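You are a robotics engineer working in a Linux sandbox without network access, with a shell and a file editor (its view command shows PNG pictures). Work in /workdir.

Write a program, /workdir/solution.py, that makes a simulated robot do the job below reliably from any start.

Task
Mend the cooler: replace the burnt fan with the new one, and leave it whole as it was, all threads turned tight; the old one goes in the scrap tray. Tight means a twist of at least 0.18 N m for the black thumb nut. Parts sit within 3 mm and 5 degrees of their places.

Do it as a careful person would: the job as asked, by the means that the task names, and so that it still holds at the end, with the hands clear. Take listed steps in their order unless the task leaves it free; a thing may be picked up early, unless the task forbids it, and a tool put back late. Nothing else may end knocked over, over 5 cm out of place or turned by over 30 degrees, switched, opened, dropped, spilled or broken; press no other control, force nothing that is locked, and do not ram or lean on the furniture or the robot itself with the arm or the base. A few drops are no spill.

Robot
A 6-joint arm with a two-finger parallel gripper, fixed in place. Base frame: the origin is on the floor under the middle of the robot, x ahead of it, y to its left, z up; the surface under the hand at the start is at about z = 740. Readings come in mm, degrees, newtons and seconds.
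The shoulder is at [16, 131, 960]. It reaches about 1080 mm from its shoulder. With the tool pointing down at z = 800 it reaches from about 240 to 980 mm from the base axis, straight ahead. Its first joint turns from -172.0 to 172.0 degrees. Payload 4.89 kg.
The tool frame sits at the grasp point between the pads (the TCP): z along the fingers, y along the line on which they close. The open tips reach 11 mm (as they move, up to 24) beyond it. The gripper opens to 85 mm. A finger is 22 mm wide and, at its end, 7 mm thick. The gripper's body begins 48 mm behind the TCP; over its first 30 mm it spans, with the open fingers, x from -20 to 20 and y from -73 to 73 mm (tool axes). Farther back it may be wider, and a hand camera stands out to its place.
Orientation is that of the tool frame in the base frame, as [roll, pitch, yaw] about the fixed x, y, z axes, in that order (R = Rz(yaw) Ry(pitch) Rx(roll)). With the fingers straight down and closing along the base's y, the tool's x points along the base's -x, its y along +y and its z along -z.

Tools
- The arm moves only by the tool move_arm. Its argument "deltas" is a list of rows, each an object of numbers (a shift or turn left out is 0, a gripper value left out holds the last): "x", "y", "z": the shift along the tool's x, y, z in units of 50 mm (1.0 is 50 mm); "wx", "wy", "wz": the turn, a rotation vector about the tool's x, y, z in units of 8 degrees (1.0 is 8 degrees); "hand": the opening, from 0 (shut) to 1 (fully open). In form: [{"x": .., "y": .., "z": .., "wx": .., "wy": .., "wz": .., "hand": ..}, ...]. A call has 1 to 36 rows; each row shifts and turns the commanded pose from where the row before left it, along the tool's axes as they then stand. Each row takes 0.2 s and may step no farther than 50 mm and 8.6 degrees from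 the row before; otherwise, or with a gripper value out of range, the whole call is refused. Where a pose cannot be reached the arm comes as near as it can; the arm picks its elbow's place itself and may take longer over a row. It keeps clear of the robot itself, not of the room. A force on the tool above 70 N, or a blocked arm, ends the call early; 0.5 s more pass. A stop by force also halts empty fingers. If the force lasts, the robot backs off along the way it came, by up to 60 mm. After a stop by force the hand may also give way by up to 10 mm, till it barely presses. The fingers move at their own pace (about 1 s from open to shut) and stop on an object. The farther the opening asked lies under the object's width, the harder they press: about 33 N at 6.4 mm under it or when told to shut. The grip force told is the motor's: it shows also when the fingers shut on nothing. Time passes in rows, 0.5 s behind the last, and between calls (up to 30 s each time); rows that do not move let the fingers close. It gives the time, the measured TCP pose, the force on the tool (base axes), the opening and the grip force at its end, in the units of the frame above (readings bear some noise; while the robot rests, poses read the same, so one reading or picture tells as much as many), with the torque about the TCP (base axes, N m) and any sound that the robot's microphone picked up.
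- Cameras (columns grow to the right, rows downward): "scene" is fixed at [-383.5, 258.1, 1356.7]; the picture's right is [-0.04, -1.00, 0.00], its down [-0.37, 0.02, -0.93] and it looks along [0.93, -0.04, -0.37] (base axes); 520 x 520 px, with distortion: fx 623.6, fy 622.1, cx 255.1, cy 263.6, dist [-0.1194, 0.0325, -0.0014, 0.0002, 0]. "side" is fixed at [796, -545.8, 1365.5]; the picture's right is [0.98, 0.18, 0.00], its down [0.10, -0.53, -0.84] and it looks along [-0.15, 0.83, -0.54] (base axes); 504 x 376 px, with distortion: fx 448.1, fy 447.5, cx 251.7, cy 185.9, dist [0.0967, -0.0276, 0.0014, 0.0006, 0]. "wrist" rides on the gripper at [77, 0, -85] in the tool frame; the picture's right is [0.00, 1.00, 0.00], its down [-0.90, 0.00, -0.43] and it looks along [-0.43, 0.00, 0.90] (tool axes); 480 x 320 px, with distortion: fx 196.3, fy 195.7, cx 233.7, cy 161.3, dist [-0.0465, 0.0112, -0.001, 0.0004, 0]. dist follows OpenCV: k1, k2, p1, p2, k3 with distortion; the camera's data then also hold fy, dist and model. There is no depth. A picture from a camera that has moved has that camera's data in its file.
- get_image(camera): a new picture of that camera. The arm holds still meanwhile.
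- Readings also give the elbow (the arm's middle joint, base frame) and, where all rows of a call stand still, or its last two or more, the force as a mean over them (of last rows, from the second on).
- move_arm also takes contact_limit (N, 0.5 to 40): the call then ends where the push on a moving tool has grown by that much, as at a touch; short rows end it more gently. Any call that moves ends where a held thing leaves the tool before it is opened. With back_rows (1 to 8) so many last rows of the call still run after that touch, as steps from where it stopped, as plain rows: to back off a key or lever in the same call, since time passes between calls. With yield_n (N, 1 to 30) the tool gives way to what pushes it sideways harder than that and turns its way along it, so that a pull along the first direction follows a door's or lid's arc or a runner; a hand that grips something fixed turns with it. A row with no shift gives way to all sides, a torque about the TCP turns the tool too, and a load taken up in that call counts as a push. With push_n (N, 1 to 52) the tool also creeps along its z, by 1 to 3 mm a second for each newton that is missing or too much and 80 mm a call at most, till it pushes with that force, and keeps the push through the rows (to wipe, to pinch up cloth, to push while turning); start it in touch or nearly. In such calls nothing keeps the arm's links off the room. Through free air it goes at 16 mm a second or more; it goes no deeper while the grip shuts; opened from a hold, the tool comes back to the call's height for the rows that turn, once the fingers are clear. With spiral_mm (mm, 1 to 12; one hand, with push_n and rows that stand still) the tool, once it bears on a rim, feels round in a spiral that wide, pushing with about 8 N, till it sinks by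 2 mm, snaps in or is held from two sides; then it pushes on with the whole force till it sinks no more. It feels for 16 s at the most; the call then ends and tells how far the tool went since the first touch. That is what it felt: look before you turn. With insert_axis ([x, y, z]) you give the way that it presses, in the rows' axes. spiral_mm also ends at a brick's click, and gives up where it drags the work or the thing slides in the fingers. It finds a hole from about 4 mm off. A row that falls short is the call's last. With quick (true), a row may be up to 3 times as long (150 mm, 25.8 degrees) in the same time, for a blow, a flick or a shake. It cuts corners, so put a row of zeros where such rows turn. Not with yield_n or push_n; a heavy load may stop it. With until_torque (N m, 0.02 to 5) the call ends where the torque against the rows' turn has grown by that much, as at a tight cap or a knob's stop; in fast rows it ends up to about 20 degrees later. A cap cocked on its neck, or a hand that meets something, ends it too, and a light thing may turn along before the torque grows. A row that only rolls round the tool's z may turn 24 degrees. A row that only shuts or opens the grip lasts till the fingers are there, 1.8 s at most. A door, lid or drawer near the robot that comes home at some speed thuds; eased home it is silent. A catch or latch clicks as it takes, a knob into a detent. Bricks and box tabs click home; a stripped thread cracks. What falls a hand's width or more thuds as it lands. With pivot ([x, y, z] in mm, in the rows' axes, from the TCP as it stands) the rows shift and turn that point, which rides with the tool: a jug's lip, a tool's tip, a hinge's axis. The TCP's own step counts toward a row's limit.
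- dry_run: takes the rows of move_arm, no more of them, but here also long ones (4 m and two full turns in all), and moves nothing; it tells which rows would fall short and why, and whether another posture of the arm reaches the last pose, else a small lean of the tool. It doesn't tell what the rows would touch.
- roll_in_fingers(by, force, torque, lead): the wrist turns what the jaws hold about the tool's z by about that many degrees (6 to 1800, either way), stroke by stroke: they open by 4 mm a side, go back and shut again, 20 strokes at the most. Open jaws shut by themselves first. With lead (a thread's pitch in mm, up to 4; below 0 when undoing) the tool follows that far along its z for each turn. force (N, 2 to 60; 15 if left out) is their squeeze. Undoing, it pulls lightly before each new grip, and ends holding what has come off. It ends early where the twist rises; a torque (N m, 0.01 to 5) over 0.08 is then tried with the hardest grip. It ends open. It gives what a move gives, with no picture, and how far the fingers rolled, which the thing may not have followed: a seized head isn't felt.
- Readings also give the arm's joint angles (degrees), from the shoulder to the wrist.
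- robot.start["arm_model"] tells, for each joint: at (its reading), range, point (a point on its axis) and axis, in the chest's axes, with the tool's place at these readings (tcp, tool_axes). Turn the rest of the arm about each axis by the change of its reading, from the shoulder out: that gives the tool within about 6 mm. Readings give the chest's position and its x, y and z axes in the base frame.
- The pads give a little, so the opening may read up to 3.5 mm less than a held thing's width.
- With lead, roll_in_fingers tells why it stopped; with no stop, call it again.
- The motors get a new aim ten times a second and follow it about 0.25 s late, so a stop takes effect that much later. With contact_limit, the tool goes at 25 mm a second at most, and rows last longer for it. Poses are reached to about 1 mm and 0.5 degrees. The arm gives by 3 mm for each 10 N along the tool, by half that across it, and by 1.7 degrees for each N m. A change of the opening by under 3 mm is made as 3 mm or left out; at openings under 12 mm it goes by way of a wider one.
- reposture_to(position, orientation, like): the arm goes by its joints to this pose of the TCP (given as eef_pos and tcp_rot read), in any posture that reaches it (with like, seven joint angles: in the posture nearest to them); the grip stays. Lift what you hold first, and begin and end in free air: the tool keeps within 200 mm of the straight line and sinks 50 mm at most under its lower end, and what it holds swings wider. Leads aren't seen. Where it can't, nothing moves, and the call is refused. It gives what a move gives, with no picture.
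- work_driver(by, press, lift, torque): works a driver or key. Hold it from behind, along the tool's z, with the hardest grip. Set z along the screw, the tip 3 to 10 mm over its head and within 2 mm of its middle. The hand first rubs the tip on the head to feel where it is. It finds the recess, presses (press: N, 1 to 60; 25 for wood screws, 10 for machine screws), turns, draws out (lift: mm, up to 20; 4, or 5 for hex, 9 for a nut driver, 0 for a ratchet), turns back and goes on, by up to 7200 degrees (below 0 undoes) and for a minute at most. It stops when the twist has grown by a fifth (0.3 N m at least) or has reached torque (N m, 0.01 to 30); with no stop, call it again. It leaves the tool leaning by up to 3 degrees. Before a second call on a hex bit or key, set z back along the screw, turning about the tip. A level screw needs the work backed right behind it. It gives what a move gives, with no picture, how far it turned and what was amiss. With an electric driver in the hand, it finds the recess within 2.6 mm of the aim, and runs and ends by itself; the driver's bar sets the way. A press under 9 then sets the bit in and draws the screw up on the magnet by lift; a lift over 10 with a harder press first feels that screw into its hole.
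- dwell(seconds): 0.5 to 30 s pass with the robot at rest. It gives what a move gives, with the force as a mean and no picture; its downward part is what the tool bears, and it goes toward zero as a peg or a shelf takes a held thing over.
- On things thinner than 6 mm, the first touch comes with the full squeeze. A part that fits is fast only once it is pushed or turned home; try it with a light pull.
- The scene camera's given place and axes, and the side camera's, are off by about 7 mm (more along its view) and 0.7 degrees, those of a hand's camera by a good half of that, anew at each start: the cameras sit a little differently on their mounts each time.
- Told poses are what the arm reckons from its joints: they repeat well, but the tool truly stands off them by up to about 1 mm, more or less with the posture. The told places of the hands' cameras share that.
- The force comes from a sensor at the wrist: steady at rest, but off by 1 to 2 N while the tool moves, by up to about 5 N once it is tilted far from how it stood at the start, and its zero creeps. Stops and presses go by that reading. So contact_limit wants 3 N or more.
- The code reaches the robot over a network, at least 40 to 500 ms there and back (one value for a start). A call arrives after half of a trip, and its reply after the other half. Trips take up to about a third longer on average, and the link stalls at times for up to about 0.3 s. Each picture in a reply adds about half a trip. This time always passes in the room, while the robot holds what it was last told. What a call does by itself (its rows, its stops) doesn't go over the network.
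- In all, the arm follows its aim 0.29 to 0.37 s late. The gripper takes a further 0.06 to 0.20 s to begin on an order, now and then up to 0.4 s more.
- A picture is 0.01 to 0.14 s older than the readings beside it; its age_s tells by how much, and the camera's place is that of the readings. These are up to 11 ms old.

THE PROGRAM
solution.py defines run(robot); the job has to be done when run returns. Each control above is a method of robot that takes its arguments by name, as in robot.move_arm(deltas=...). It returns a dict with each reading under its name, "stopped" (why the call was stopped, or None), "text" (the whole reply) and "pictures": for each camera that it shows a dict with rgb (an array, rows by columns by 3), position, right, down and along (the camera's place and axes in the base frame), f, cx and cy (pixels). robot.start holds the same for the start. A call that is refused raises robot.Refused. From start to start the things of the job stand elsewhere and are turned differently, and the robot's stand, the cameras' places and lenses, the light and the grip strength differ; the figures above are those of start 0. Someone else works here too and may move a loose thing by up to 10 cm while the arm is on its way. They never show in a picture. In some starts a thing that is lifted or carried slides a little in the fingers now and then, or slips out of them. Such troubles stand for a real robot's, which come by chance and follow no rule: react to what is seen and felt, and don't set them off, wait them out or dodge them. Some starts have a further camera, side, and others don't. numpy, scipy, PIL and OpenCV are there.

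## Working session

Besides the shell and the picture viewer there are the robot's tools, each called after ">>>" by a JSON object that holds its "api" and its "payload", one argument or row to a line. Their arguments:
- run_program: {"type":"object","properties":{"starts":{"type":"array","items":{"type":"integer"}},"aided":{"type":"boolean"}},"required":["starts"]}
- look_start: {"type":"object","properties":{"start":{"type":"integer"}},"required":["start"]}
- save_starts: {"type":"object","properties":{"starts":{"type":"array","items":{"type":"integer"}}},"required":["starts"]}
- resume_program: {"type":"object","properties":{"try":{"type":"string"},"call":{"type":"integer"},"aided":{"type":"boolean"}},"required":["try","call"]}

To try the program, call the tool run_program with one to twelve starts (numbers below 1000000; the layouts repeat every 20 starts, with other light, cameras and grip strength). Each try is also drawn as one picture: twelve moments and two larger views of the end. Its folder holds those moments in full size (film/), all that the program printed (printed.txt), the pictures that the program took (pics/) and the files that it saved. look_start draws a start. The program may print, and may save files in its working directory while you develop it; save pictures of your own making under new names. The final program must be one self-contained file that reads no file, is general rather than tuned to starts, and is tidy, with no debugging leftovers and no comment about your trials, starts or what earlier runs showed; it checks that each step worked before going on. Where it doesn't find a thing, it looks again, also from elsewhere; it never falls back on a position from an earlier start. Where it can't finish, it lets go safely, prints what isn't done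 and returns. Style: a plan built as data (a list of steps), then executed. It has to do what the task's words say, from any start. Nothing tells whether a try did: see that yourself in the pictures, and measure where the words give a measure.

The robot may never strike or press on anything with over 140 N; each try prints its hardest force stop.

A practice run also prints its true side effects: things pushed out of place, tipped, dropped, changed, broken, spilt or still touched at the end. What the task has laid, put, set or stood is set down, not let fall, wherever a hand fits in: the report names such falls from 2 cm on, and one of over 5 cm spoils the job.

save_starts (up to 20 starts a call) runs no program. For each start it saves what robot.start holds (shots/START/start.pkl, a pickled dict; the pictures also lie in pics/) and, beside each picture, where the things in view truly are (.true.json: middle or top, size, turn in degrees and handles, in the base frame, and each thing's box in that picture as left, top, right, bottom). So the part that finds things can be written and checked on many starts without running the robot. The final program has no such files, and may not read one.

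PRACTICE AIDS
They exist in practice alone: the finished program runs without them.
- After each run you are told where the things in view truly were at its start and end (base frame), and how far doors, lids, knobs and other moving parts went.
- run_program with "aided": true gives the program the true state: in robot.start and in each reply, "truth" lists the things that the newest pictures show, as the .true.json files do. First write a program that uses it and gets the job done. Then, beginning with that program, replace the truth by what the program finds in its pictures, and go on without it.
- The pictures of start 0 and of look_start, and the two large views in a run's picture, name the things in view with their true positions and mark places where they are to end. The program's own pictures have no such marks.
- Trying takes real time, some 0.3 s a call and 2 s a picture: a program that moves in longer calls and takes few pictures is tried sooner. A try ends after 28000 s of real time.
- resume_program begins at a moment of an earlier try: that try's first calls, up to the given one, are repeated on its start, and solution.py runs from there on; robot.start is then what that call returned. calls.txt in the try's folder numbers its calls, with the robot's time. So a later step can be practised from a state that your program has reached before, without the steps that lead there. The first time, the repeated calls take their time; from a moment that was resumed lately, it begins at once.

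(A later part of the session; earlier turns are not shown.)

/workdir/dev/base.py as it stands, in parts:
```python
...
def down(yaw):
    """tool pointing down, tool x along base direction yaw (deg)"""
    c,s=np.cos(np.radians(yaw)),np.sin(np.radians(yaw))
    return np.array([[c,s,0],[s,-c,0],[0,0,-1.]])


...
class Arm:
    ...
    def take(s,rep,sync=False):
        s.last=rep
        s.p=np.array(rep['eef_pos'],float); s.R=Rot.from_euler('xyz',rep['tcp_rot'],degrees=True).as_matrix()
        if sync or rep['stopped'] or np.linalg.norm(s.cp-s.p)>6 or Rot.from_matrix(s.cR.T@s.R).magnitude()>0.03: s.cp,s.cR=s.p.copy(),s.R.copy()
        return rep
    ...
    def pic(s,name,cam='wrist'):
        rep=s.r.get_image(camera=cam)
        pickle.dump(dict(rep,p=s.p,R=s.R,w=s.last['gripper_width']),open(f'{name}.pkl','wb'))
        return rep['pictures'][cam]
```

```bash
cd /workdir; grep -v '^      ' runs/009_start10/printed.txt | head -52 | awk '/^tight/{print $3,$7,$10,"Fz",$14,"Tz",$16,"w",$18; next}{print substr($0,1,120)}' | paste - - 
```

```text
879.4 870.9] 63.4] Fz 1.5] Tz 0.07 w 25.7	880.8 870.9] 59.4] Fz 1.5] Tz 0.06 w 25.7
882.2 870.9] 55.4] Fz 0.7] Tz 0.08 w 25.7	883.6 870.9] 51.2] Fz 1.4] Tz 0.08 w 25.7
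884.9 870.9] 47.4] Fz 0.6] Tz 0.09 w 25.7	886.3 870.8] 43.4] Fz 0.8] Tz 0.1 w 25.7
887.7 870.8] 39.4] Fz 0.2] Tz 0.1 w 25.7	889.1 870.8] 35.3] Fz 0.3] Tz 0.08 w 25.7
890.5 870.8] 31.2] Fz 1.2] Tz 0.1 w 25.7	891.8 870.8] 27.3] Fz 0.3] Tz 0.08 w 25.7
893.2 870.8] 23.1] Fz 1.1] Tz 0.1 w 25.7	894.6 870.8] 19.4] Fz 0.3] Tz 0.1 w 25.7
   TRUTH [('an grille', [630.0, -149.0, 842.0], -90.0, 1), ('thumb nut', [630.0, -68.0, 853.0], -109.0, 0), ('thumb nut'	hand 36 t 896.1 p [630.0, -67.7, 870.8] [-179.9, -0.2, 19.3] F [-1.0, 0.4, 0.6] Tz 0.01 w 36.5 ff 0.1 j7 140.3  
wind t 898.5 p [630.0, -67.7, 870.8] [179.7, 0.2, -148.9] F [0.3, 0.7, 0.8] Tz 0.01 w 36.5 ff 0.1 j7 -51.5  	hand 0 t 899.9 p [630.0, -67.7, 871.0] [179.7, 0.2, -148.9] F [0.3, 0.7, 0.9] Tz 0.03 w 25.7 ff 35.0 j7 -51.5  
901.2 871.0] -154.6] Fz 0.1] Tz 0.1 w 25.7	902.6 871.0] -160.8] Fz 0.3] Tz 0.13 w 25.7
904.0 870.9] -166.6] Fz 2.2] Tz 0.1 w 25.7	905.4 870.9] -172.6] Fz 0.7] Tz 0.12 w 25.7
906.8 870.9] -178.7] Fz 0.4] Tz 0.11 w 25.7	   TRUTH [('an grille', [630.0, -149.0, 842.0], -90.0, 2), ('thumb nut', [630.0, -68.0, 853.0], -139.0, 0), ('thumb nut'
908.3 870.9] 175.4] Fz 0.8] Tz 0.17 w 25.7	909.6 870.9] 169.3] Fz 1.0] Tz 0.18 w 25.7
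911.0 870.9] 163.6] Fz 0.7] Tz 0.16 w 25.7	912.4 870.8] 157.7] Fz 1.1] Tz 0.13 w 25.7
913.8 870.8] 151.6] Fz 1.5] Tz 0.28 w 25.7	   TRUTH [('an grille', [630.0, -149.0, 843.0], -90.0, 2), ('thumb nut', [630.0, -68.0, 853.0], -168.0, 0), ('thumb nut'
915.3 870.8] 145.8] Fz 0.6] Tz 0.24 w 25.7	916.7 870.8] 139.7] Fz 0.4] Tz 0.35 w 25.9
918.1 870.8] 133.7] Fz 0.3] Tz 0.3 w 25.9	919.5 870.8] 127.7] Fz 0.7] Tz 0.33 w 25.9
920.8 870.7] 121.6] Fz 0.4] Tz 0.28 w 25.9	   TRUTH [('an grille', [630.0, -149.0, 843.0], -90.0, 2), ('thumb nut', [630.0, -68.0, 853.0], 165.0, 0), ('thumb nut',
922.4 870.4] 115.7] Fz 0.2] Tz 0.22 w 25.9	924.7 869.8] 109.6] Fz -2.4] Tz 0.16 w 25.7
926.1 869.5] 103.4] Fz -3.0] Tz 0.14 w 25.1	927.4 869.4] 97.5] Fz -5.4] Tz 0.11 w 24.3
928.8 869.4] 91.8] Fz -6.3] Tz 0.21 w 24.0	   TRUTH [('an grille', [629.0, -149.0, 843.0], -90.0, 2), ('thumb nut', [630.0, -68.0, 853.0], 158.0, 0), ('thumb nut',
930.3 869.4] 85.5] Fz -6.2] Tz 0.29 w 24.0	931.7 869.4] 79.6] Fz -5.5] Tz 0.33 w 24.0
933.1 869.4] 73.8] Fz -6.0] Tz 0.37 w 24.0	934.5 869.4] 67.6] Fz -5.1] Tz 0.39 w 24.0
935.9 869.4] 62.0] Fz -4.2] Tz 0.41 w 24.0	   TRUTH [('an grille', [629.0, -149.0, 843.0], -90.0, 3), ('thumb nut', [630.0, -68.0, 853.0], 130.0, 0), ('thumb nut',
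937.4 869.4] 56.2] Fz -6.5] Tz 0.66 w 24.3	938.8 869.2] 50.1] Fz -5.2] Tz 0.58 w 25.1
940.2 869.1] 44.0] Fz -6.4] Tz 0.43 w 25.7	941.5 869.1] 37.7] Fz -5.4] Tz 0.32 w 25.9
942.9 869.1] 31.6] Fz -5.0] Tz 0.26 w 25.7	   TRUTH [('an grille', [629.0, -149.0, 843.0], -90.0, 3), ('thumb nut', [630.0, -68.0, 853.0], 128.0, 0), ('thumb nut',
```

```bash
cd /workdir; cat > dev/e8.py <<'EOF'
def j1(p): return np.degrees(np.arctan2(p[1],p[0]-60)-np.arcsin(133.3/np.hypot(p[0]-60,p[1])))
def run(robot):
    a=Arm(robot); st=dict(yaw=180.)
    T=robot.start['truth']
    get=lambda n:[t for t in T if t['name']==n][0]
    c=np.array(get('fan grille')['centre']); c[2]=0; cy=get('fan grille')['yaw']
    u=np.array([np.cos(np.radians(cy)),np.sin(np.radians(cy)),0]); n=np.array([-u[1],u[0],0])
    def go(p,yaw=None,**kw):
        p=np.array(p,float)
        if yaw is None: yaw=st['yaw']
        lo=j1(p)+12
        yaw=lo+(yaw-lo)%360
        if yaw>lo+336: yaw=lo+336 if yaw<lo+348 else lo
        k=int(abs(yaw-st['yaw'])//120)+1; p0=a.cp.copy()
        for i in range(1,k+1): a.go(p0+(p-p0)*i/k,down(st['yaw']+(yaw-st['yaw'])*i/k),quiet=True,**kw)
        st['yaw']=yaw
    def newfan():
        for cam in ('wrist','scene'):
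            f=[t for t in robot.get_image(camera=cam)['truth'] if t['name']=='fan' and min(np.linalg.norm(np.array(t['centre'])-(c+[0,0,800]+s*44*u)) for s in(-1,1))>5]
            if f: return f[0]
    go([a.p[0],a.p[1],1100]); go([680,0,1100],180); a.pic('survey')
    b=cy-90
    go(c+[0,0,1050]+n*60,b); a.pic('high')
    for i,(dy,z,off) in enumerate(((0,930,50),(90,930,30),(170,930,50),(-90,930,30))):
        y=b+dy; x=np.array([np.cos(np.radians(y)),np.sin(np.radians(y)),0])
        go(c+[0,0,z]-x*(off if dy!=0 else 30),y); a.pic('cal%d'%i)
    f=newfan(); print('fan',f['centre'],f['yaw'],'start',[t['centre'] for t in T if t['name']=='fan' and t['centre'][2]<760])
    def best(f):
        fc=np.array(f['centre']); out=[]
        for k in range(4):
            y=f['yaw']+90*k; x=np.array([np.cos(np.radians(y)),np.sin(np.radians(y)),0]); yy=np.array([-x[1],x[0],0])
            def dist(q):
                d=q-c; return min(np.hypot(max(abs(d@u)-95,0),max(abs(d@n)-30,0)), 200-d@n if abs(d@u)<230 else 999)
            lo=j1(fc)+15
            out.append((min(dist(fc+x*95),dist(fc+yy*65),dist(fc-yy*65),40)-100*((y-lo)%360>330),y))
        return max(out)[1]
    spots=[c-n*170+u*100,c-n*170-u*120,c-u*230,c-n*200]
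    for k in range(4):
        y=best(f); fc=np.array(f['centre']); fc[2]=0
        go([a.cp[0],a.cp[1],930]); go(fc+[0,0,930],y,hand=58); go(fc+[0,0,890])
        if k==0: a.pic('fan_hi')
        g=newfan()
        if g['centre']!=f['centre']:
            print('MOVED',f['centre'],f['yaw'],g['centre'],g['yaw']); f=g; continue
        go(fc+[0,0,815]); 
        if k==0: a.pic('fan_lo')
        go(fc+[0,0,777],step=20,contact_limit=8); a.take(robot.move_arm(deltas=[dict(hand=0)]))
        def rel(tag):
            g=newfan()
            if g is None: print(tag,'gone'); return
            r=a.R.T@(np.array(g['centre'])-a.p)
            print(tag,'t',a.last['t'],'rel',np.round(r,1),'tilt',g['tilt'],'w',a.last['gripper_width'],'ff',a.last['finger_force'],a.last['stopped'] or '',[l for l in a.last['text'].split('\n') if 'ound' in l or 'hear' in l])
        go(fc+[0,0,915]); rel('up')
        go(spots[k]+[0,0,915],b+90); rel('over')
        if k==0: a.pic('fan_held')
        go(spots[k]+[0,0,785]); rel('low')
        go(spots[k]+[0,0,770],step=2,contact_limit=4); a.take(robot.move_arm(deltas=[dict(hand=58/85)]))
        go(spots[k]+[0,0,860]); f=newfan(); print('  fan',f['centre'],f['yaw'],f['tilt'])
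        if f['tilt']>5: a.pic('fallen'); break
EOF
cat dev/base.py dev/e8.py > solution.py
```

```text
(no output)
```

>>> {"api": "run_program", "payload": {
  "starts": [0,1,2,3,4,5,6,7,8,12,13,14],
  "aided": true
}}

```text
start 0: the program ran to its end; ended at 110 s after 88 calls; force stops 0; side effects: none; picture: runs/010_start0/film.png
truly, at the start (base frame, mm): fan middle [591.0, 300.0, 800.0], turned -45.0 degrees; fan middle [828.0, 138.0, 754.0], turned 33.0 degrees; fan middle [653.0, 238.0, 800.0], turned -45.0 degrees; blue fan frame middle [622.0, 269.0, 819.0], turned -45.0 degrees; yellow filter cassette middle [622.0, 269.0, 830.0], turned -45.0 degrees; fan grille middle [622.0, 269.0, 840.0], turned -45.0 degrees; black thumb nut middle [564.0, 327.0, 853.0], turned -45.0 degrees; black thumb nut middle [680.0, 211.0, 853.0], turned -45.0 degrees; burnt fan middle [622.0, 269.0, 800.0], turned -45.0 degrees; scrap tray top [887.0, 32.0, 744.0], turned -45.0 degrees
truly, at the end (base frame, mm): fan middle [591.0, 300.0, 800.0], turned -45.0 degrees; fan middle [481.0, 127.0, 754.0], turned 135.0 degrees; fan middle [653.0, 238.0, 800.0], turned -45.0 degrees; blue fan frame middle [622.0, 269.0, 819.0], turned -45.0 degrees; yellow filter cassette middle [622.0, 269.0, 830.0], turned -45.0 degrees; fan grille middle [622.0, 269.0, 840.0], turned -45.0 degrees; black thumb nut middle [564.0, 327.0, 853.0], turned -45.0 degrees; black thumb nut middle [680.0, 211.0, 853.0], turned -45.0 degrees; burnt fan middle [622.0, 269.0, 800.0], turned -45.0 degrees; scrap tray top [887.0, 32.0, 744.0], turned -45.0 degrees; scrap tray middle [887.0, 32.0, 755.0], turned -45.0 degrees; leaflet middle [878.0, 343.0, 873.0], turned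 -42.0 degrees
fan [828.0, 138.0, 754.0] 33.0 start [[828.0, 138.0, 754.0]]
up t 39.9 rel [-0.9  0.1 23.7] tilt 0 w 39.9 ff 32.0  []
over t 42.4 rel [-0.8 -0.6 23.2] tilt 0 w 39.9 ff 32.3  []
low t 44.2 rel [-1.5 -0.1 23.6] tilt 0 w 39.9 ff 32.2  []
go[572.5  78.1 770. ] t 46.4 p [572.3, 77.0, 777.3] [180.0, 0.0, -45.1] F [0.7, 0.0, 0.7] Tz 0.01 w 39.9 ff 32.7 j7 -141.3 stopped in row 6: the force on the tool changed by as much as was aske 
  fan [572.0, 78.0, 754.0] 45.0 0
up t 59.4 rel [ 0.1 -0.2 23.6] tilt 0 w 39.9 ff 32.7  []
over t 61.5 rel [ 0.3 -0.6 23.3] tilt 0 w 39.9 ff 32.1  []
low t 63.2 rel [-0.3  0.6 23.6] tilt 0 w 39.9 ff 32.4  []
go[416.9 233.6 770. ] t 65.3 p [417.3, 233.5, 777.3] [-179.9, -0.1, -45.1] F [0.3, 0.0, 1.3] Tz 0.02 w 39.9 ff 32.6 j7 -120.0 stopped in row 7: the force on the tool changed by as much as was aske 
  fan [417.0, 234.0, 754.0] 45.0 0
up t 78.5 rel [ 0.  -0.3 23.9] tilt 0 w 39.9 ff 31.5  []
over t 80.8 rel [ 0.7  0.  22.8] tilt 0 w 39.9 ff 31.8  []
low t 82.6 rel [ 0.9 -0.2 23. ] tilt 0 w 39.9 ff 31.9  []
go[459.4 431.6 770. ] t 84.6 p [459.4, 432.0, 777.6] [179.9, 0.2, -44.8] F [0.0, 0.0, 0.6] Tz 0.01 w 39.9 ff 32.0 j7 -101.2 stopped in row 6: the force on the tool changed by as much as was aske 
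  fan [460.0, 432.0, 754.0] 45.0 0
up t 99.7 rel [ 0.5  0.  23.3] tilt 0 w 39.9 ff 32.4  []
over t 103.1 rel [ 1.  -0.6 24.9] tilt 1 w 39.9 ff 32.0  []
low t 104.8 rel [ 1.  -0.3 25.8] tilt 1 w 39.9 ff 32.8  []
go[480.6 127.6 770. ] t 106.6 p [480.0, 127.7, 779.9] [179.9, -0.1, -45.2] F [0.2, 0.1, 1.6] Tz 0.01 w 39.9 ff 32.3 j7 -135.6 stopped in row 5: the force on the tool changed by as much as was aske 
  fan [481.0, 127.0, 754.0] 135.0 0

start 1: the program ran to its end; ended at 108 s after 88 calls; force stops 0; side effects: none; picture: runs/010_start1/film.png
truly, at the start (base frame, mm): fan middle [630.0, -106.0, 800.0], turned -90.0 degrees; fan middle [644.0, -332.0, 754.0], turned -99.0 degrees; fan middle [630.0, -194.0, 800.0], turned -90.0 degrees; blue fan frame middle [630.0, -150.0, 819.0], turned -90.0 degrees; yellow filter cassette middle [630.0, -150.0, 830.0], turned -90.0 degrees; fan grille middle [630.0, -150.0, 840.0], turned -90.0 degrees; black thumb nut middle [630.0, -68.0, 853.0], turned -90.0 degrees; black thumb nut middle [630.0, -232.0, 853.0], turned -90.0 degrees; burnt fan middle [630.0, -150.0, 800.0], turned -90.0 degrees; scrap tray top [702.0, -451.0, 744.0], turned 106.0 degrees
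truly, at the end (base frame, mm): fan middle [630.0, -106.0, 800.0], turned -90.0 degrees; fan middle [431.0, -152.0, 754.0], turned 0.0 degrees; fan middle [630.0, -194.0, 800.0], turned -90.0 degrees; blue fan frame middle [630.0, -150.0, 819.0], turned -90.0 degrees; yellow filter cassette middle [630.0, -150.0, 830.0], turned -90.0 degrees; fan grille middle [630.0, -150.0, 840.0], turned -90.0 degrees; black thumb nut middle [630.0, -68.0, 853.0], turned -90.0 degrees; black thumb nut middle [630.0, -232.0, 853.0], turned -90.0 degrees; burnt fan middle [630.0, -150.0, 800.0], turned -90.0 degrees; scrap tray top [702.0, -451.0, 744.0], turned 106.0 degrees; scrap tray middle [702.0, -451.0, 755.0], turned 106.0 degrees; leaflet middle [876.0, -125.0, 873.0], turned -85.0 degrees
fan [644.0, -332.0, 754.0] -99.0 start [[644.0, -332.0, 754.0]]
up t 41.0 rel [-0.3 -0.2 23.6] tilt 0 w 40.0 ff 41.3  []
over t 43.0 rel [ 0.4  0.  23.1] tilt 0 w 40.0 ff 41.2  []
low t 44.7 rel [ 0.2 -0.5 23.1] tilt 0 w 40.0 ff 41.2  []
go[ 460. -250.  770.] t 46.7 p [459.6, -249.6, 777.4] [-179.9, 0.0, -90.3] F [0.0, 0.0, 0.1] Tz 0.02 w 40.0 ff 41.4 j7 -138.3 stopped in row 6: the force on the tool changed by as much as was aske 
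  fan [460.0, -250.0, 754.0] -90.0 0
up t 61.6 rel [-0.3 -0.4 22.6] tilt 0 w 40.0 ff 42.8  []
over t 64.8 rel [-0.  -0.5 23.1] tilt 0 w 40.0 ff 43.0  []
low t 66.4 rel [ 0.4 -0.2 22.8] tilt 0 w 40.0 ff 43.0  []
go[460. -30. 770.] t 68.5 p [458.8, -29.7, 777.1] [179.9, 0.0, -90.0] F [0.5, -0.3, 0.6] Tz 0.01 w 40.0 ff 42.2 j7 -113.7 stopped in row 6: the force on the tool changed by as much as was aske 
  fan [459.0, -30.0, 754.0] 0.0 0
up t 80.8 rel [-0.3 -0.4 23.1] tilt 0 w 40.0 ff 42.7  []
over t 82.9 rel [-0.3 -0.3 22.7] tilt 0 w 40.0 ff 42.8  []
low t 84.5 rel [-0.7 -0.5 22.5] tilt 0 w 40.0 ff 42.9  []
go[630.  80. 770.] t 86.5 p [630.7, 80.3, 776.7] [179.9, 0.0, -90.0] F [-0.1, -0.4, -0.2] Tz 0.01 w 40.0 ff 43.6 j7 -95.4 stopped in row 7: the force on the tool changed by as much as was aske 
  fan [631.0, 81.0, 754.0] 0.0 0
up t 99.3 rel [ 0.3 -0.5 23.5] tilt 0 w 40.0 ff 42.0  []
over t 101.7 rel [ 0.6 -0.4 23.2] tilt 0 w 40.0 ff 41.7  []
low t 103.3 rel [ 0.4 -0.8 23. ] tilt 0 w 40.0 ff 41.2  []
go[ 430. -150.  770.] t 105.2 p [430.4, -151.0, 777.5] [179.9, 0.0, -90.0] F [0.1, -0.3, 0.5] Tz 0.01 w 40.0 ff 41.7 j7 -131.7 stopped in row 6: the force on the tool changed by as much as was aske 
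  fan [431.0, -152.0, 754.0] 0.0 0

start 2: the program ran to its end; ended at 147 s after 89 calls; force stops 0; side effects: none; picture: runs/010_start2/film.png
truly, at the start (base frame, mm): fan middle [580.0, -256.0, 800.0], turned -90.0 degrees; fan middle [699.0, -542.0, 754.0], turned 65.0 degrees; fan middle [580.0, -344.0, 800.0], turned -90.0 degrees; blue fan frame middle [580.0, -300.0, 819.0], turned -90.0 degrees; yellow filter cassette middle [580.0, -300.0, 830.0], turned -90.0 degrees; fan grille middle [580.0, -300.0, 840.0], turned -90.0 degrees; black thumb nut middle [580.0, -218.0, 853.0], turned -90.0 degrees; black thumb nut middle [580.0, -382.0, 853.0], turned -90.0 degrees; burnt fan middle [580.0, -300.0, 800.0], turned -90.0 degrees; scrap tray top [600.0, -655.0, 744.0], turned -90.0 degrees
truly, at the end (base frame, mm): fan middle [580.0, -256.0, 800.0], turned -90.0 degrees; fan middle [379.0, -300.0, 754.0], turned 90.0 degrees; fan middle [580.0, -344.0, 800.0], turned -90.0 degrees; blue fan frame middle [580.0, -300.0, 819.0], turned -90.0 degrees; yellow filter cassette middle [580.0, -300.0, 830.0], turned -90.0 degrees; fan grille middle [580.0, -300.0, 840.0], turned -90.0 degrees; black thumb nut middle [580.0, -218.0, 853.0], turned -90.0 degrees; black thumb nut middle [580.0, -382.0, 853.0], turned -90.0 degrees; burnt fan middle [580.0, -300.0, 800.0], turned -90.0 degrees; scrap tray top [600.0, -655.0, 744.0], turned -90.0 degrees; scrap tray middle [600.0, -655.0, 755.0], turned -90.0 degrees
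fan [699.0, -542.0, 754.0] 65.0 start [[699.0, -542.0, 754.0]]
up t 48.0 rel [ 1.7 -0.2 23.3] tilt 0 w 40.0 ff 33.2  []
over t 60.0 rel [ 1.9 -0.  22.7] tilt 0 w 40.0 ff 33.7  []
low t 63.0 rel [ 1.6  0.1 23.4] tilt 0 w 40.0 ff 32.6  []
go[ 410. -400.  770.] t 65.9 p [409.1, -398.9, 777.4] [-179.9, 0.0, -90.6] F [-0.4, 0.1, 0.2] Tz 0.06 w 40.0 ff 32.9 j7 -152.9 stopped in row 6: the force on the tool changed by as much as was aske 
  fan [409.0, -401.0, 754.0] -1.0 0
up t 82.9 rel [ 0.6  0.5 33.2] tilt 3 w 40.0 ff 33.6  []
over t 85.9 rel [ 0.   1.  32.6] tilt 3 w 40.0 ff 33.4  []
low t 88.3 rel [ 0.9  0.3 32.2] tilt 2 w 40.0 ff 33.5  []
go[ 410. -180.  770.] t 90.6 p [409.6, -180.4, 787.4] [-180.0, -0.2, -89.6] F [-0.1, 0.0, 0.5] Tz 0.03 w 40.0 ff 33.5 j7 -137.5 stopped in row 2: the force on the tool changed by as much as was aske 
  fan [409.0, -180.0, 754.0] 0.0 0
up t 106.5 rel [ 1.   0.4 22.9] tilt 0 w 40.0 ff 33.9  []
over t 109.5 rel [ 1.7  1.  22.4] tilt 0 w 40.0 ff 33.5  []
low t 112.0 rel [ 0.8  0.1 22. ] tilt 0 w 40.0 ff 33.4  []
go[580. -70. 770.] t 114.9 p [580.1, -69.9, 776.5] [179.8, 0.2, -90.1] F [-0.2, 0.3, 0.2] Tz 0.05 w 40.0 ff 33.9 j7 -112.4 stopped in row 6: the force on the tool changed by as much as was aske 
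  fan [580.0, -71.0, 754.0] 0.0 0
up t 133.1 rel [ 0.2  0.1 22.9] tilt 0 w 40.0 ff 33.7  []
over t 137.3 rel [-1.1  0.2 23.5] tilt 0 w 40.0 ff 33.8  []
low t 139.8 rel [-0.7  0.7 23.5] tilt 0 w 40.0 ff 33.0  []
go[ 380. -300.  770.] t 142.6 p [379.7, -300.6, 776.9] [-179.8, 0.3, -90.1] F [-0.1, 0.3, 0.7] Tz 0.04 w 40.0 ff 33.3 j7 -151.0 stopped in row 6: the force on the tool changed by as much as was aske 
  fan [379.0, -300.0, 754.0] 90.0 0

start 3: the program ran to its end; ended at 115 s after 88 calls; force stops 0; side effects: none; picture: runs/010_start3/film.png
truly, at the start (base frame, mm): fan middle [680.0, -256.0, 800.0], turned -90.0 degrees; fan middle [514.0, -345.0, 754.0], turned -131.0 degrees; fan middle [680.0, -344.0, 800.0], turned -90.0 degrees; blue fan frame middle [680.0, -300.0, 819.0], turned -90.0 degrees; yellow filter cassette middle [680.0, -300.0, 830.0], turned -90.0 degrees; fan grille middle [680.0, -300.0, 840.0], turned -90.0 degrees; black thumb nut middle [680.0, -218.0, 853.0], turned -90.0 degrees; black thumb nut middle [680.0, -382.0, 853.0], turned -90.0 degrees; burnt fan middle [680.0, -300.0, 800.0], turned -90.0 degrees; scrap tray top [741.0, -543.0, 744.0], turned -178.0 degrees; scrap tray middle [741.0, -543.0, 755.0], turned -178.0 degrees
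truly, at the end (base frame, mm): fan middle [680.0, -256.0, 800.0], turned -90.0 degrees; fan middle [480.0, -299.0, 754.0], turned 0.0 degrees; fan middle [680.0, -344.0, 800.0], turned -90.0 degrees; blue fan frame middle [680.0, -300.0, 819.0], turned -90.0 degrees; yellow filter cassette middle [680.0, -300.0, 830.0], turned -90.0 degrees; fan grille middle [680.0, -300.0, 840.0], turned -90.0 degrees; black thumb nut middle [680.0, -218.0, 853.0], turned -90.0 degrees; black thumb nut middle [680.0, -382.0, 853.0], turned -90.0 degrees; burnt fan middle [680.0, -300.0, 800.0], turned -90.0 degrees; scrap tray top [741.0, -543.0, 744.0], turned -178.0 degrees; scrap tray middle [741.0, -543.0, 755.0], turned -178.0 degrees
fan [514.0, -345.0, 754.0] -131.0 start [[514.0, -345.0, 754.0]]
up t 39.5 rel [ 0.5 -0.2 23.5] tilt 0 w 40.0 ff 38.6  []
over t 45.0 rel [-0.2  0.1 23.5] tilt 0 w 40.0 ff 38.1  []
low t 47.2 rel [ 0.6  0.3 23. ] tilt 0 w 40.0 ff 39.3  []
go[ 510. -400.  770.] t 49.5 p [509.6, -400.7, 777.5] [180.0, 0.0, -90.2] F [0.4, -0.3, 0.1] Tz 0.02 w 40.0 ff 38.3 j7 -144.3 stopped in row 7: the force on the tool changed by as much as was aske 
  fan [510.0, -401.0, 754.0] 0.0 0
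up t 63.2 rel [-0.5  0.5 23.1] tilt 0 w 40.0 ff 39.8  []
over t 65.5 rel [ 0.1  0.1 22.8] tilt 0 w 40.0 ff 39.9  []
low t 67.5 rel [-0.1 -0.1 23.2] tilt 0 w 40.0 ff 39.6  []
go[ 510. -180.  770.] t 69.7 p [509.4, -180.4, 777.3] [180.0, -0.1, -89.7] F [-0.3, 0.4, 0.6] Tz 0.04 w 40.0 ff 39.8 j7 -128.2 stopped in row 6: the force on the tool changed by as much as was aske 
  fan [509.0, -180.0, 754.0] 0.0 0
go[ 509. -180.  777.] t 79.9 p [509.2, -180.1, 787.2] [179.8, 0.0, -90.2] F [0.4, 0.3, 0.9] Tz 0.02 w 57.5 ff 0.1 j7 -127.6 stopped in row 2: the force on the tool changed by as much as was aske 
up t 83.4 rel [ -9.2  46.9 160.4] tilt 0 w 0.0 ff 31.6  []
over t 85.7 rel [ 99.6 217.  160.1] tilt 0 w 0.0 ff 31.3  []
low t 87.6 rel [ 99.5 216.9  30.4] tilt 0 w 0.0 ff 31.5  []
  fan [463.0, -170.0, 754.0] 0.0 0
up t 105.9 rel [-0.9  0.  22.1] tilt 0 w 40.0 ff 38.7  []
over t 107.8 rel [-0.5 -0.1 22.1] tilt 0 w 40.0 ff 39.1  []
low t 109.7 rel [-0.9 -0.3 22.6] tilt 0 w 40.0 ff 38.6  []
go[ 480. -300.  770.] t 112.0 p [479.7, -300.0, 776.2] [-179.6, 0.2, -89.7] F [0.4, -0.4, -0.1] Tz 0.01 w 40.0 ff 38.7 j7 -141.1 stopped in row 7: the force on the tool changed by as much as was aske 
  fan [480.0, -299.0, 754.0] 0.0 0

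start 4: the program ran to its end; ended at 133 s after 90 calls; force stops 0; side effects: none; picture: runs/010_start4/film.png
truly, at the start (base frame, mm): fan middle [730.0, -206.0, 800.0], turned -90.0 degrees; fan middle [639.0, -323.0, 754.0], turned 135.0 degrees; fan middle [730.0, -294.0, 800.0], turned -90.0 degrees; blue fan frame middle [730.0, -250.0, 819.0], turned -90.0 degrees; yellow filter cassette middle [730.0, -250.0, 830.0], turned -90.0 degrees; fan grille middle [730.0, -250.0, 840.0], turned -90.0 degrees; black thumb nut middle [730.0, -168.0, 853.0], turned -90.0 degrees; black thumb nut middle [730.0, -332.0, 853.0], turned -90.0 degrees; burnt fan middle [730.0, -250.0, 800.0], turned -90.0 degrees; scrap tray top [784.0, -483.0, 744.0], turned -82.0 degrees
truly, at the end (base frame, mm): fan middle [730.0, -206.0, 800.0], turned -90.0 degrees; fan middle [530.0, -250.0, 754.0], turned 0.0 degrees; fan middle [730.0, -294.0, 800.0], turned -90.0 degrees; blue fan frame middle [730.0, -250.0, 819.0], turned -90.0 degrees; yellow filter cassette middle [730.0, -250.0, 830.0], turned -90.0 degrees; fan grille middle [730.0, -250.0, 840.0], turned -90.0 degrees; black thumb nut middle [730.0, -168.0, 853.0], turned -90.0 degrees; black thumb nut middle [730.0, -332.0, 853.0], turned -90.0 degrees; burnt fan middle [730.0, -250.0, 800.0], turned -90.0 degrees; scrap tray top [784.0, -483.0, 744.0], turned -82.0 degrees; scrap tray middle [784.0, -483.0, 755.0], turned -82.0 degrees
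fan [639.0, -323.0, 754.0] 135.0 start [[639.0, -323.0, 754.0]]
up t 42.7 rel [ 0.2  0.8 23.3] tilt 0 w 40.0 ff 39.2  []
over t 45.4 rel [-0.2  0.3 23.5] tilt 0 w 40.0 ff 39.2  []
low t 47.8 rel [ 0.   0.7 23.8] tilt 0 w 40.0 ff 39.0  []
go[ 560. -350.  770.] t 50.3 p [559.3, -349.9, 777.8] [-179.8, 0.0, -90.1] F [-0.7, -0.7, 0.6] Tz 0.0 w 40.0 ff 39.4 j7 -137.7 stopped in row 7: the force on the tool changed by as much as was aske 
  fan [559.0, -350.0, 754.0] 180.0 0
up t 71.3 rel [-0.1 -0.  23.1] tilt 0 w 40.0 ff 39.1  []
go[ 560. -130.  915.] t 77.5 p [561.5, -165.1, 915.5] [179.6, -0.2, -119.2] F [-0.1, -0.8, -0.1] Tz 0.0 w 0.0 ff 17.5 j7 -93.6 stopped in row 9: the held thing left the tool; the commanded pose is  
over t 77.5 rel [ 10.2  16.3 161.7] tilt 0 w 0.0 ff 17.5 stopped in row 9: the held thing left the tool; the commanded pose is now the measured one ['heard: thud']
low t 79.6 rel [35.9 19.  32. ] tilt 0 w 0.0 ff 32.0  []
  fan [537.0, -169.0, 754.0] -39.0 0
up t 99.1 rel [-0.3  0.2 22.7] tilt 0 w 40.0 ff 38.9  []
over t 102.0 rel [ 0.4  0.2 23.6] tilt 0 w 40.0 ff 38.7  []
low t 104.1 rel [-0.3  0.3 23.1] tilt 0 w 40.0 ff 38.7  []
go[730. -20. 770.] t 106.6 p [730.4, -20.0, 777.1] [-179.9, -0.1, -90.0] F [0.2, -0.3, 0.1] Tz 0.0 w 40.0 ff 39.3 j7 -103.2 stopped in row 7: the force on the tool changed by as much as was aske 
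  fan [730.0, -20.0, 754.0] 0.0 0
up t 121.8 rel [-0.3  0.1 22.8] tilt 0 w 40.0 ff 38.6  []
over t 124.7 rel [-0.5  0.8 23.7] tilt 0 w 40.0 ff 39.0  []
low t 126.8 rel [-0.3 -0.2 23. ] tilt 0 w 40.0 ff 39.0  []
go[ 530. -250.  770.] t 129.2 p [530.1, -250.4, 777.1] [179.9, 0.0, -90.0] F [0.1, -0.2, 0.7] Tz 0.0 w 40.0 ff 38.9 j7 -132.6 stopped in row 7: the force on the tool changed by as much as was aske 
  fan [530.0, -250.0, 754.0] 0.0 0

start 5: the program ran to its end; ended at 110 s after 88 calls; force stops 0; side effects: none; picture: runs/010_start5/film.png
truly, at the start (base frame, mm): fan middle [591.0, 300.0, 800.0], turned -45.0 degrees; fan middle [856.0, 163.0, 754.0], turned 23.0 degrees; fan middle [653.0, 238.0, 800.0], turned -45.0 degrees; blue fan frame middle [622.0, 269.0, 819.0], turned -45.0 degrees; yellow filter cassette middle [622.0, 269.0, 830.0], turned -45.0 degrees; fan grille middle [622.0, 269.0, 840.0], turned -45.0 degrees; black thumb nut middle [564.0, 327.0, 853.0], turned -45.0 degrees; black thumb nut middle [680.0, 211.0, 853.0], turned -45.0 degrees; burnt fan middle [622.0, 269.0, 800.0], turned -45.0 degrees; scrap tray top [887.0, 32.0, 744.0], turned -45.0 degrees
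truly, at the end (base frame, mm): fan middle [591.0, 300.0, 800.0], turned -45.0 degrees; fan middle [472.0, 241.0, 754.0], turned 45.0 degrees; fan middle [653.0, 238.0, 800.0], turned -45.0 degrees; blue fan frame middle [622.0, 269.0, 819.0], turned -45.0 degrees; yellow filter cassette middle [622.0, 269.0, 830.0], turned -45.0 degrees; fan grille middle [622.0, 269.0, 840.0], turned -45.0 degrees; black thumb nut middle [564.0, 327.0, 853.0], turned -45.0 degrees; black thumb nut middle [680.0, 211.0, 853.0], turned -45.0 degrees; burnt fan middle [622.0, 269.0, 800.0], turned -45.0 degrees; scrap tray top [887.0, 32.0, 744.0], turned -45.0 degrees; scrap tray middle [887.0, 32.0, 755.0], turned -45.0 degrees; leaflet middle [815.0, 425.0, 873.0], turned -44.0 degrees
fan [856.0, 163.0, 754.0] 23.0 start [[856.0, 163.0, 754.0]]
up t 41.9 rel [-1.6  0.3 29.3] tilt 2 w 40.0 ff 39.7  []
over t 44.4 rel [-1.4  0.3 29.5] tilt 2 w 40.0 ff 40.1  []
low t 46.4 rel [-2.1  0.1 28.8] tilt 2 w 40.0 ff 39.9  []
go[572.5  78.1 770. ] t 47.9 p [572.6, 76.7, 784.1] [-179.9, 0.3, -45.2] F [-0.2, -0.1, 0.5] Tz 0.01 w 40.0 ff 40.0 j7 -141.4 stopped in row 3: the force on the tool changed by as much as was aske 
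  fan [571.0, 78.0, 754.0] 45.0 0
up t 60.8 rel [-0.2  0.2 22.9] tilt 0 w 40.0 ff 39.9  []
over t 63.1 rel [-0.5 -0.1 22.7] tilt 0 w 40.0 ff 39.9  []
low t 64.9 rel [-0.2  0.4 22.8] tilt 0 w 40.0 ff 39.4  []
go[416.9 233.6 770. ] t 66.9 p [416.9, 234.0, 777.0] [179.8, -0.2, -44.9] F [-0.3, -0.1, 0.2] Tz 0.01 w 40.0 ff 40.0 j7 -119.9 stopped in row 6: the force on the tool changed by as much as was aske 
  fan [417.0, 234.0, 754.0] 45.0 0
up t 80.8 rel [-0.  -0.4 28.8] tilt 1 w 40.0 ff 39.4  []
over t 83.0 rel [-0.6 -0.7 28.3] tilt 1 w 40.0 ff 39.4  []
low t 84.8 rel [-0.1 -0.3 28.5] tilt 1 w 40.0 ff 38.9  []
go[459.4 431.6 770. ] t 86.5 p [459.4, 431.6, 782.9] [-179.8, 0.1, -44.9] F [-0.2, 0.5, 0.3] Tz 0.03 w 40.0 ff 39.6 j7 -101.0 stopped in row 4: the force on the tool changed by as much as was aske 
  fan [459.0, 432.0, 754.0] 45.0 0
up t 100.1 rel [ 0.  -0.7 23. ] tilt 0 w 40.0 ff 38.8  []
go[480.6 127.6 915. ] t 102.5 p [476.9, 161.0, 915.4] [-179.8, -0.2, -44.9] F [-0.3, 0.0, -0.1] Tz 0.02 w 0.0 ff 11.9 j7 -131.4 stopped in row 8: the held thing left the tool; the commanded pose is  
over t 102.5 rel [-60.5 -52.6 161.4] tilt 0 w 0.0 ff 11.9 stopped in row 8: the held thing left the tool; the commanded pose is now the measured one ['heard: thud']
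low t 104.3 rel [-85.9 -73.8  31.5] tilt 0 w 0.0 ff 29.9  []
  fan [472.0, 241.0, 754.0] 45.0 0

start 6: the program ran to its end; ended at 150 s after 94 calls; force stops 4, the hardest at 94 N; side effects: none; picture: runs/010_start6/film.png
truly, at the start (base frame, mm): fan middle [780.0, -256.0, 800.0], turned -90.0 degrees; fan middle [866.0, -466.0, 754.0], turned 158.0 degrees; fan middle [780.0, -344.0, 800.0], turned -90.0 degrees; blue fan frame middle [780.0, -300.0, 819.0], turned -90.0 degrees; yellow filter cassette middle [780.0, -300.0, 830.0], turned -90.0 degrees; fan grille middle [780.0, -300.0, 840.0], turned -90.0 degrees; black thumb nut middle [780.0, -218.0, 853.0], turned -90.0 degrees; black thumb nut middle [780.0, -382.0, 853.0], turned -90.0 degrees; burnt fan middle [780.0, -300.0, 800.0], turned -90.0 degrees; scrap tray top [800.0, -655.0, 744.0], turned -90.0 degrees
truly, at the end (base frame, mm): fan middle [780.0, -256.0, 800.0], turned -90.0 degrees; fan middle [866.0, -466.0, 754.0], turned 158.0 degrees; fan middle [780.0, -344.0, 800.0], turned -90.0 degrees; blue fan frame middle [779.0, -299.0, 819.0], turned -90.0 degrees; yellow filter cassette middle [779.0, -299.0, 830.0], turned -90.0 degrees; fan grille middle [779.0, -299.0, 840.0], turned -90.0 degrees; black thumb nut middle [780.0, -218.0, 853.0], turned -90.0 degrees; black thumb nut middle [780.0, -382.0, 853.0], turned -89.0 degrees; burnt fan middle [780.0, -300.0, 800.0], turned -90.0 degrees; scrap tray top [800.0, -655.0, 744.0], turned -90.0 degrees; scrap tray middle [800.0, -655.0, 755.0], turned -90.0 degrees
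fan [866.0, -466.0, 754.0] 158.0 start [[866.0, -466.0, 754.0]]
up t 38.2 rel [-2.3  6.4 66.5] tilt 0 w 0.0 ff 28.0  []
over t 45.4 rel [  67.1 -256.2  160.4] tilt 0 w 0.0 ff 29.0  []
low t 47.7 rel [  65.7 -256.6   30.2] tilt 0 w 0.0 ff 28.4  []
  fan [866.0, -466.0, 754.0] 158.0 0
up t 70.7 rel [-0.6  6.7 60.6] tilt 0 w 0.0 ff 27.2  []
go[ 734.6 -321.4  864.8] t 73.8 p [798.4, -403.2, 840.4] [179.9, 2.5, 124.4] F [2.3, -3.3, -2.1] Tz -0.05 w 0.0 ff 0.1 j7 18.0 stopped in row 9: the force on the tool passed its limit at 81 N (the  
go[ 610. -180.  915.] t 75.6 p [799.7, -404.6, 841.7] [180.0, 3.7, 132.9] F [3.2, -2.5, -2.5] Tz -0.06 w 2.1 ff 0.1 j7 9.5 stopped in row 3: the force on the tool passed its limit at 94 N (the  
over t 75.6 rel [-84.3   6.8  93.3] tilt 0 w 2.1 ff 0.1 stopped in row 3: the force on the tool passed its limit at 94 N (the readings are from after the stop); the commanded pose is now the measured one []
go[ 610. -180.  785.] t 77.5 p [802.4, -404.8, 841.9] [-179.8, 5.6, 141.1] F [3.9, -2.0, -2.0] Tz -0.07 w 2.1 ff 0.4 j7 1.3 stopped in row 3: the force on the tool passed its limit at 93 N (the  
low t 77.5 rel [-78.9  -7.4  96.1] tilt 0 w 2.1 ff 0.4 stopped in row 3: the force on the tool passed its limit at 93 N (the readings are from after the stop); the commanded pose is now the measured one []
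go[ 610. -180.  770.] t 79.2 p [803.5, -404.4, 842.3] [-179.9, 5.7, 142.3] F [0.5, 0.1, 0.6] Tz -0.01 w 2.1 ff 0.0 j7 0.0 stopped in row 3: the force on the tool changed by as much as was aske 
go[ 610. -180.  860.] t 82.6 p [800.8, -391.3, 847.0] [-179.0, 7.2, 152.6] F [5.2, -0.3, -1.7] Tz -0.15 w 58.0 ff 0.2 j7 -9.7 stopped in row 4: the force on the tool passed its limit at 80 N (the  
  fan [866.0, -466.0, 754.0] 158.0 0
up t 101.9 rel [-2.4  5.9 66.6] tilt 0 w 0.0 ff 25.8  []
over t 108.9 rel [396.2 -85.6 160.1] tilt 0 w 0.0 ff 25.1  []
low t 110.8 rel [396.1 -85.8  30.7] tilt 0 w 0.0 ff 25.1  []
  fan [866.0, -466.0, 754.0] 158.0 0
up t 134.2 rel [-4.2  5.9 66.1] tilt 0 w 0.0 ff 27.7  []
over t 141.4 rel [ 165.8 -285.9  162.6] tilt 0 w 0.0 ff 28.2  []
low t 143.4 rel [ 166.5 -286.2   32.6] tilt 0 w 0.0 ff 28.3  []
  fan [866.0, -466.0, 754.0] 158.0 0

start 7: the program ran to its end; ended at 105 s after 88 calls; force stops 0; side effects: none; picture: runs/010_start7/film.png
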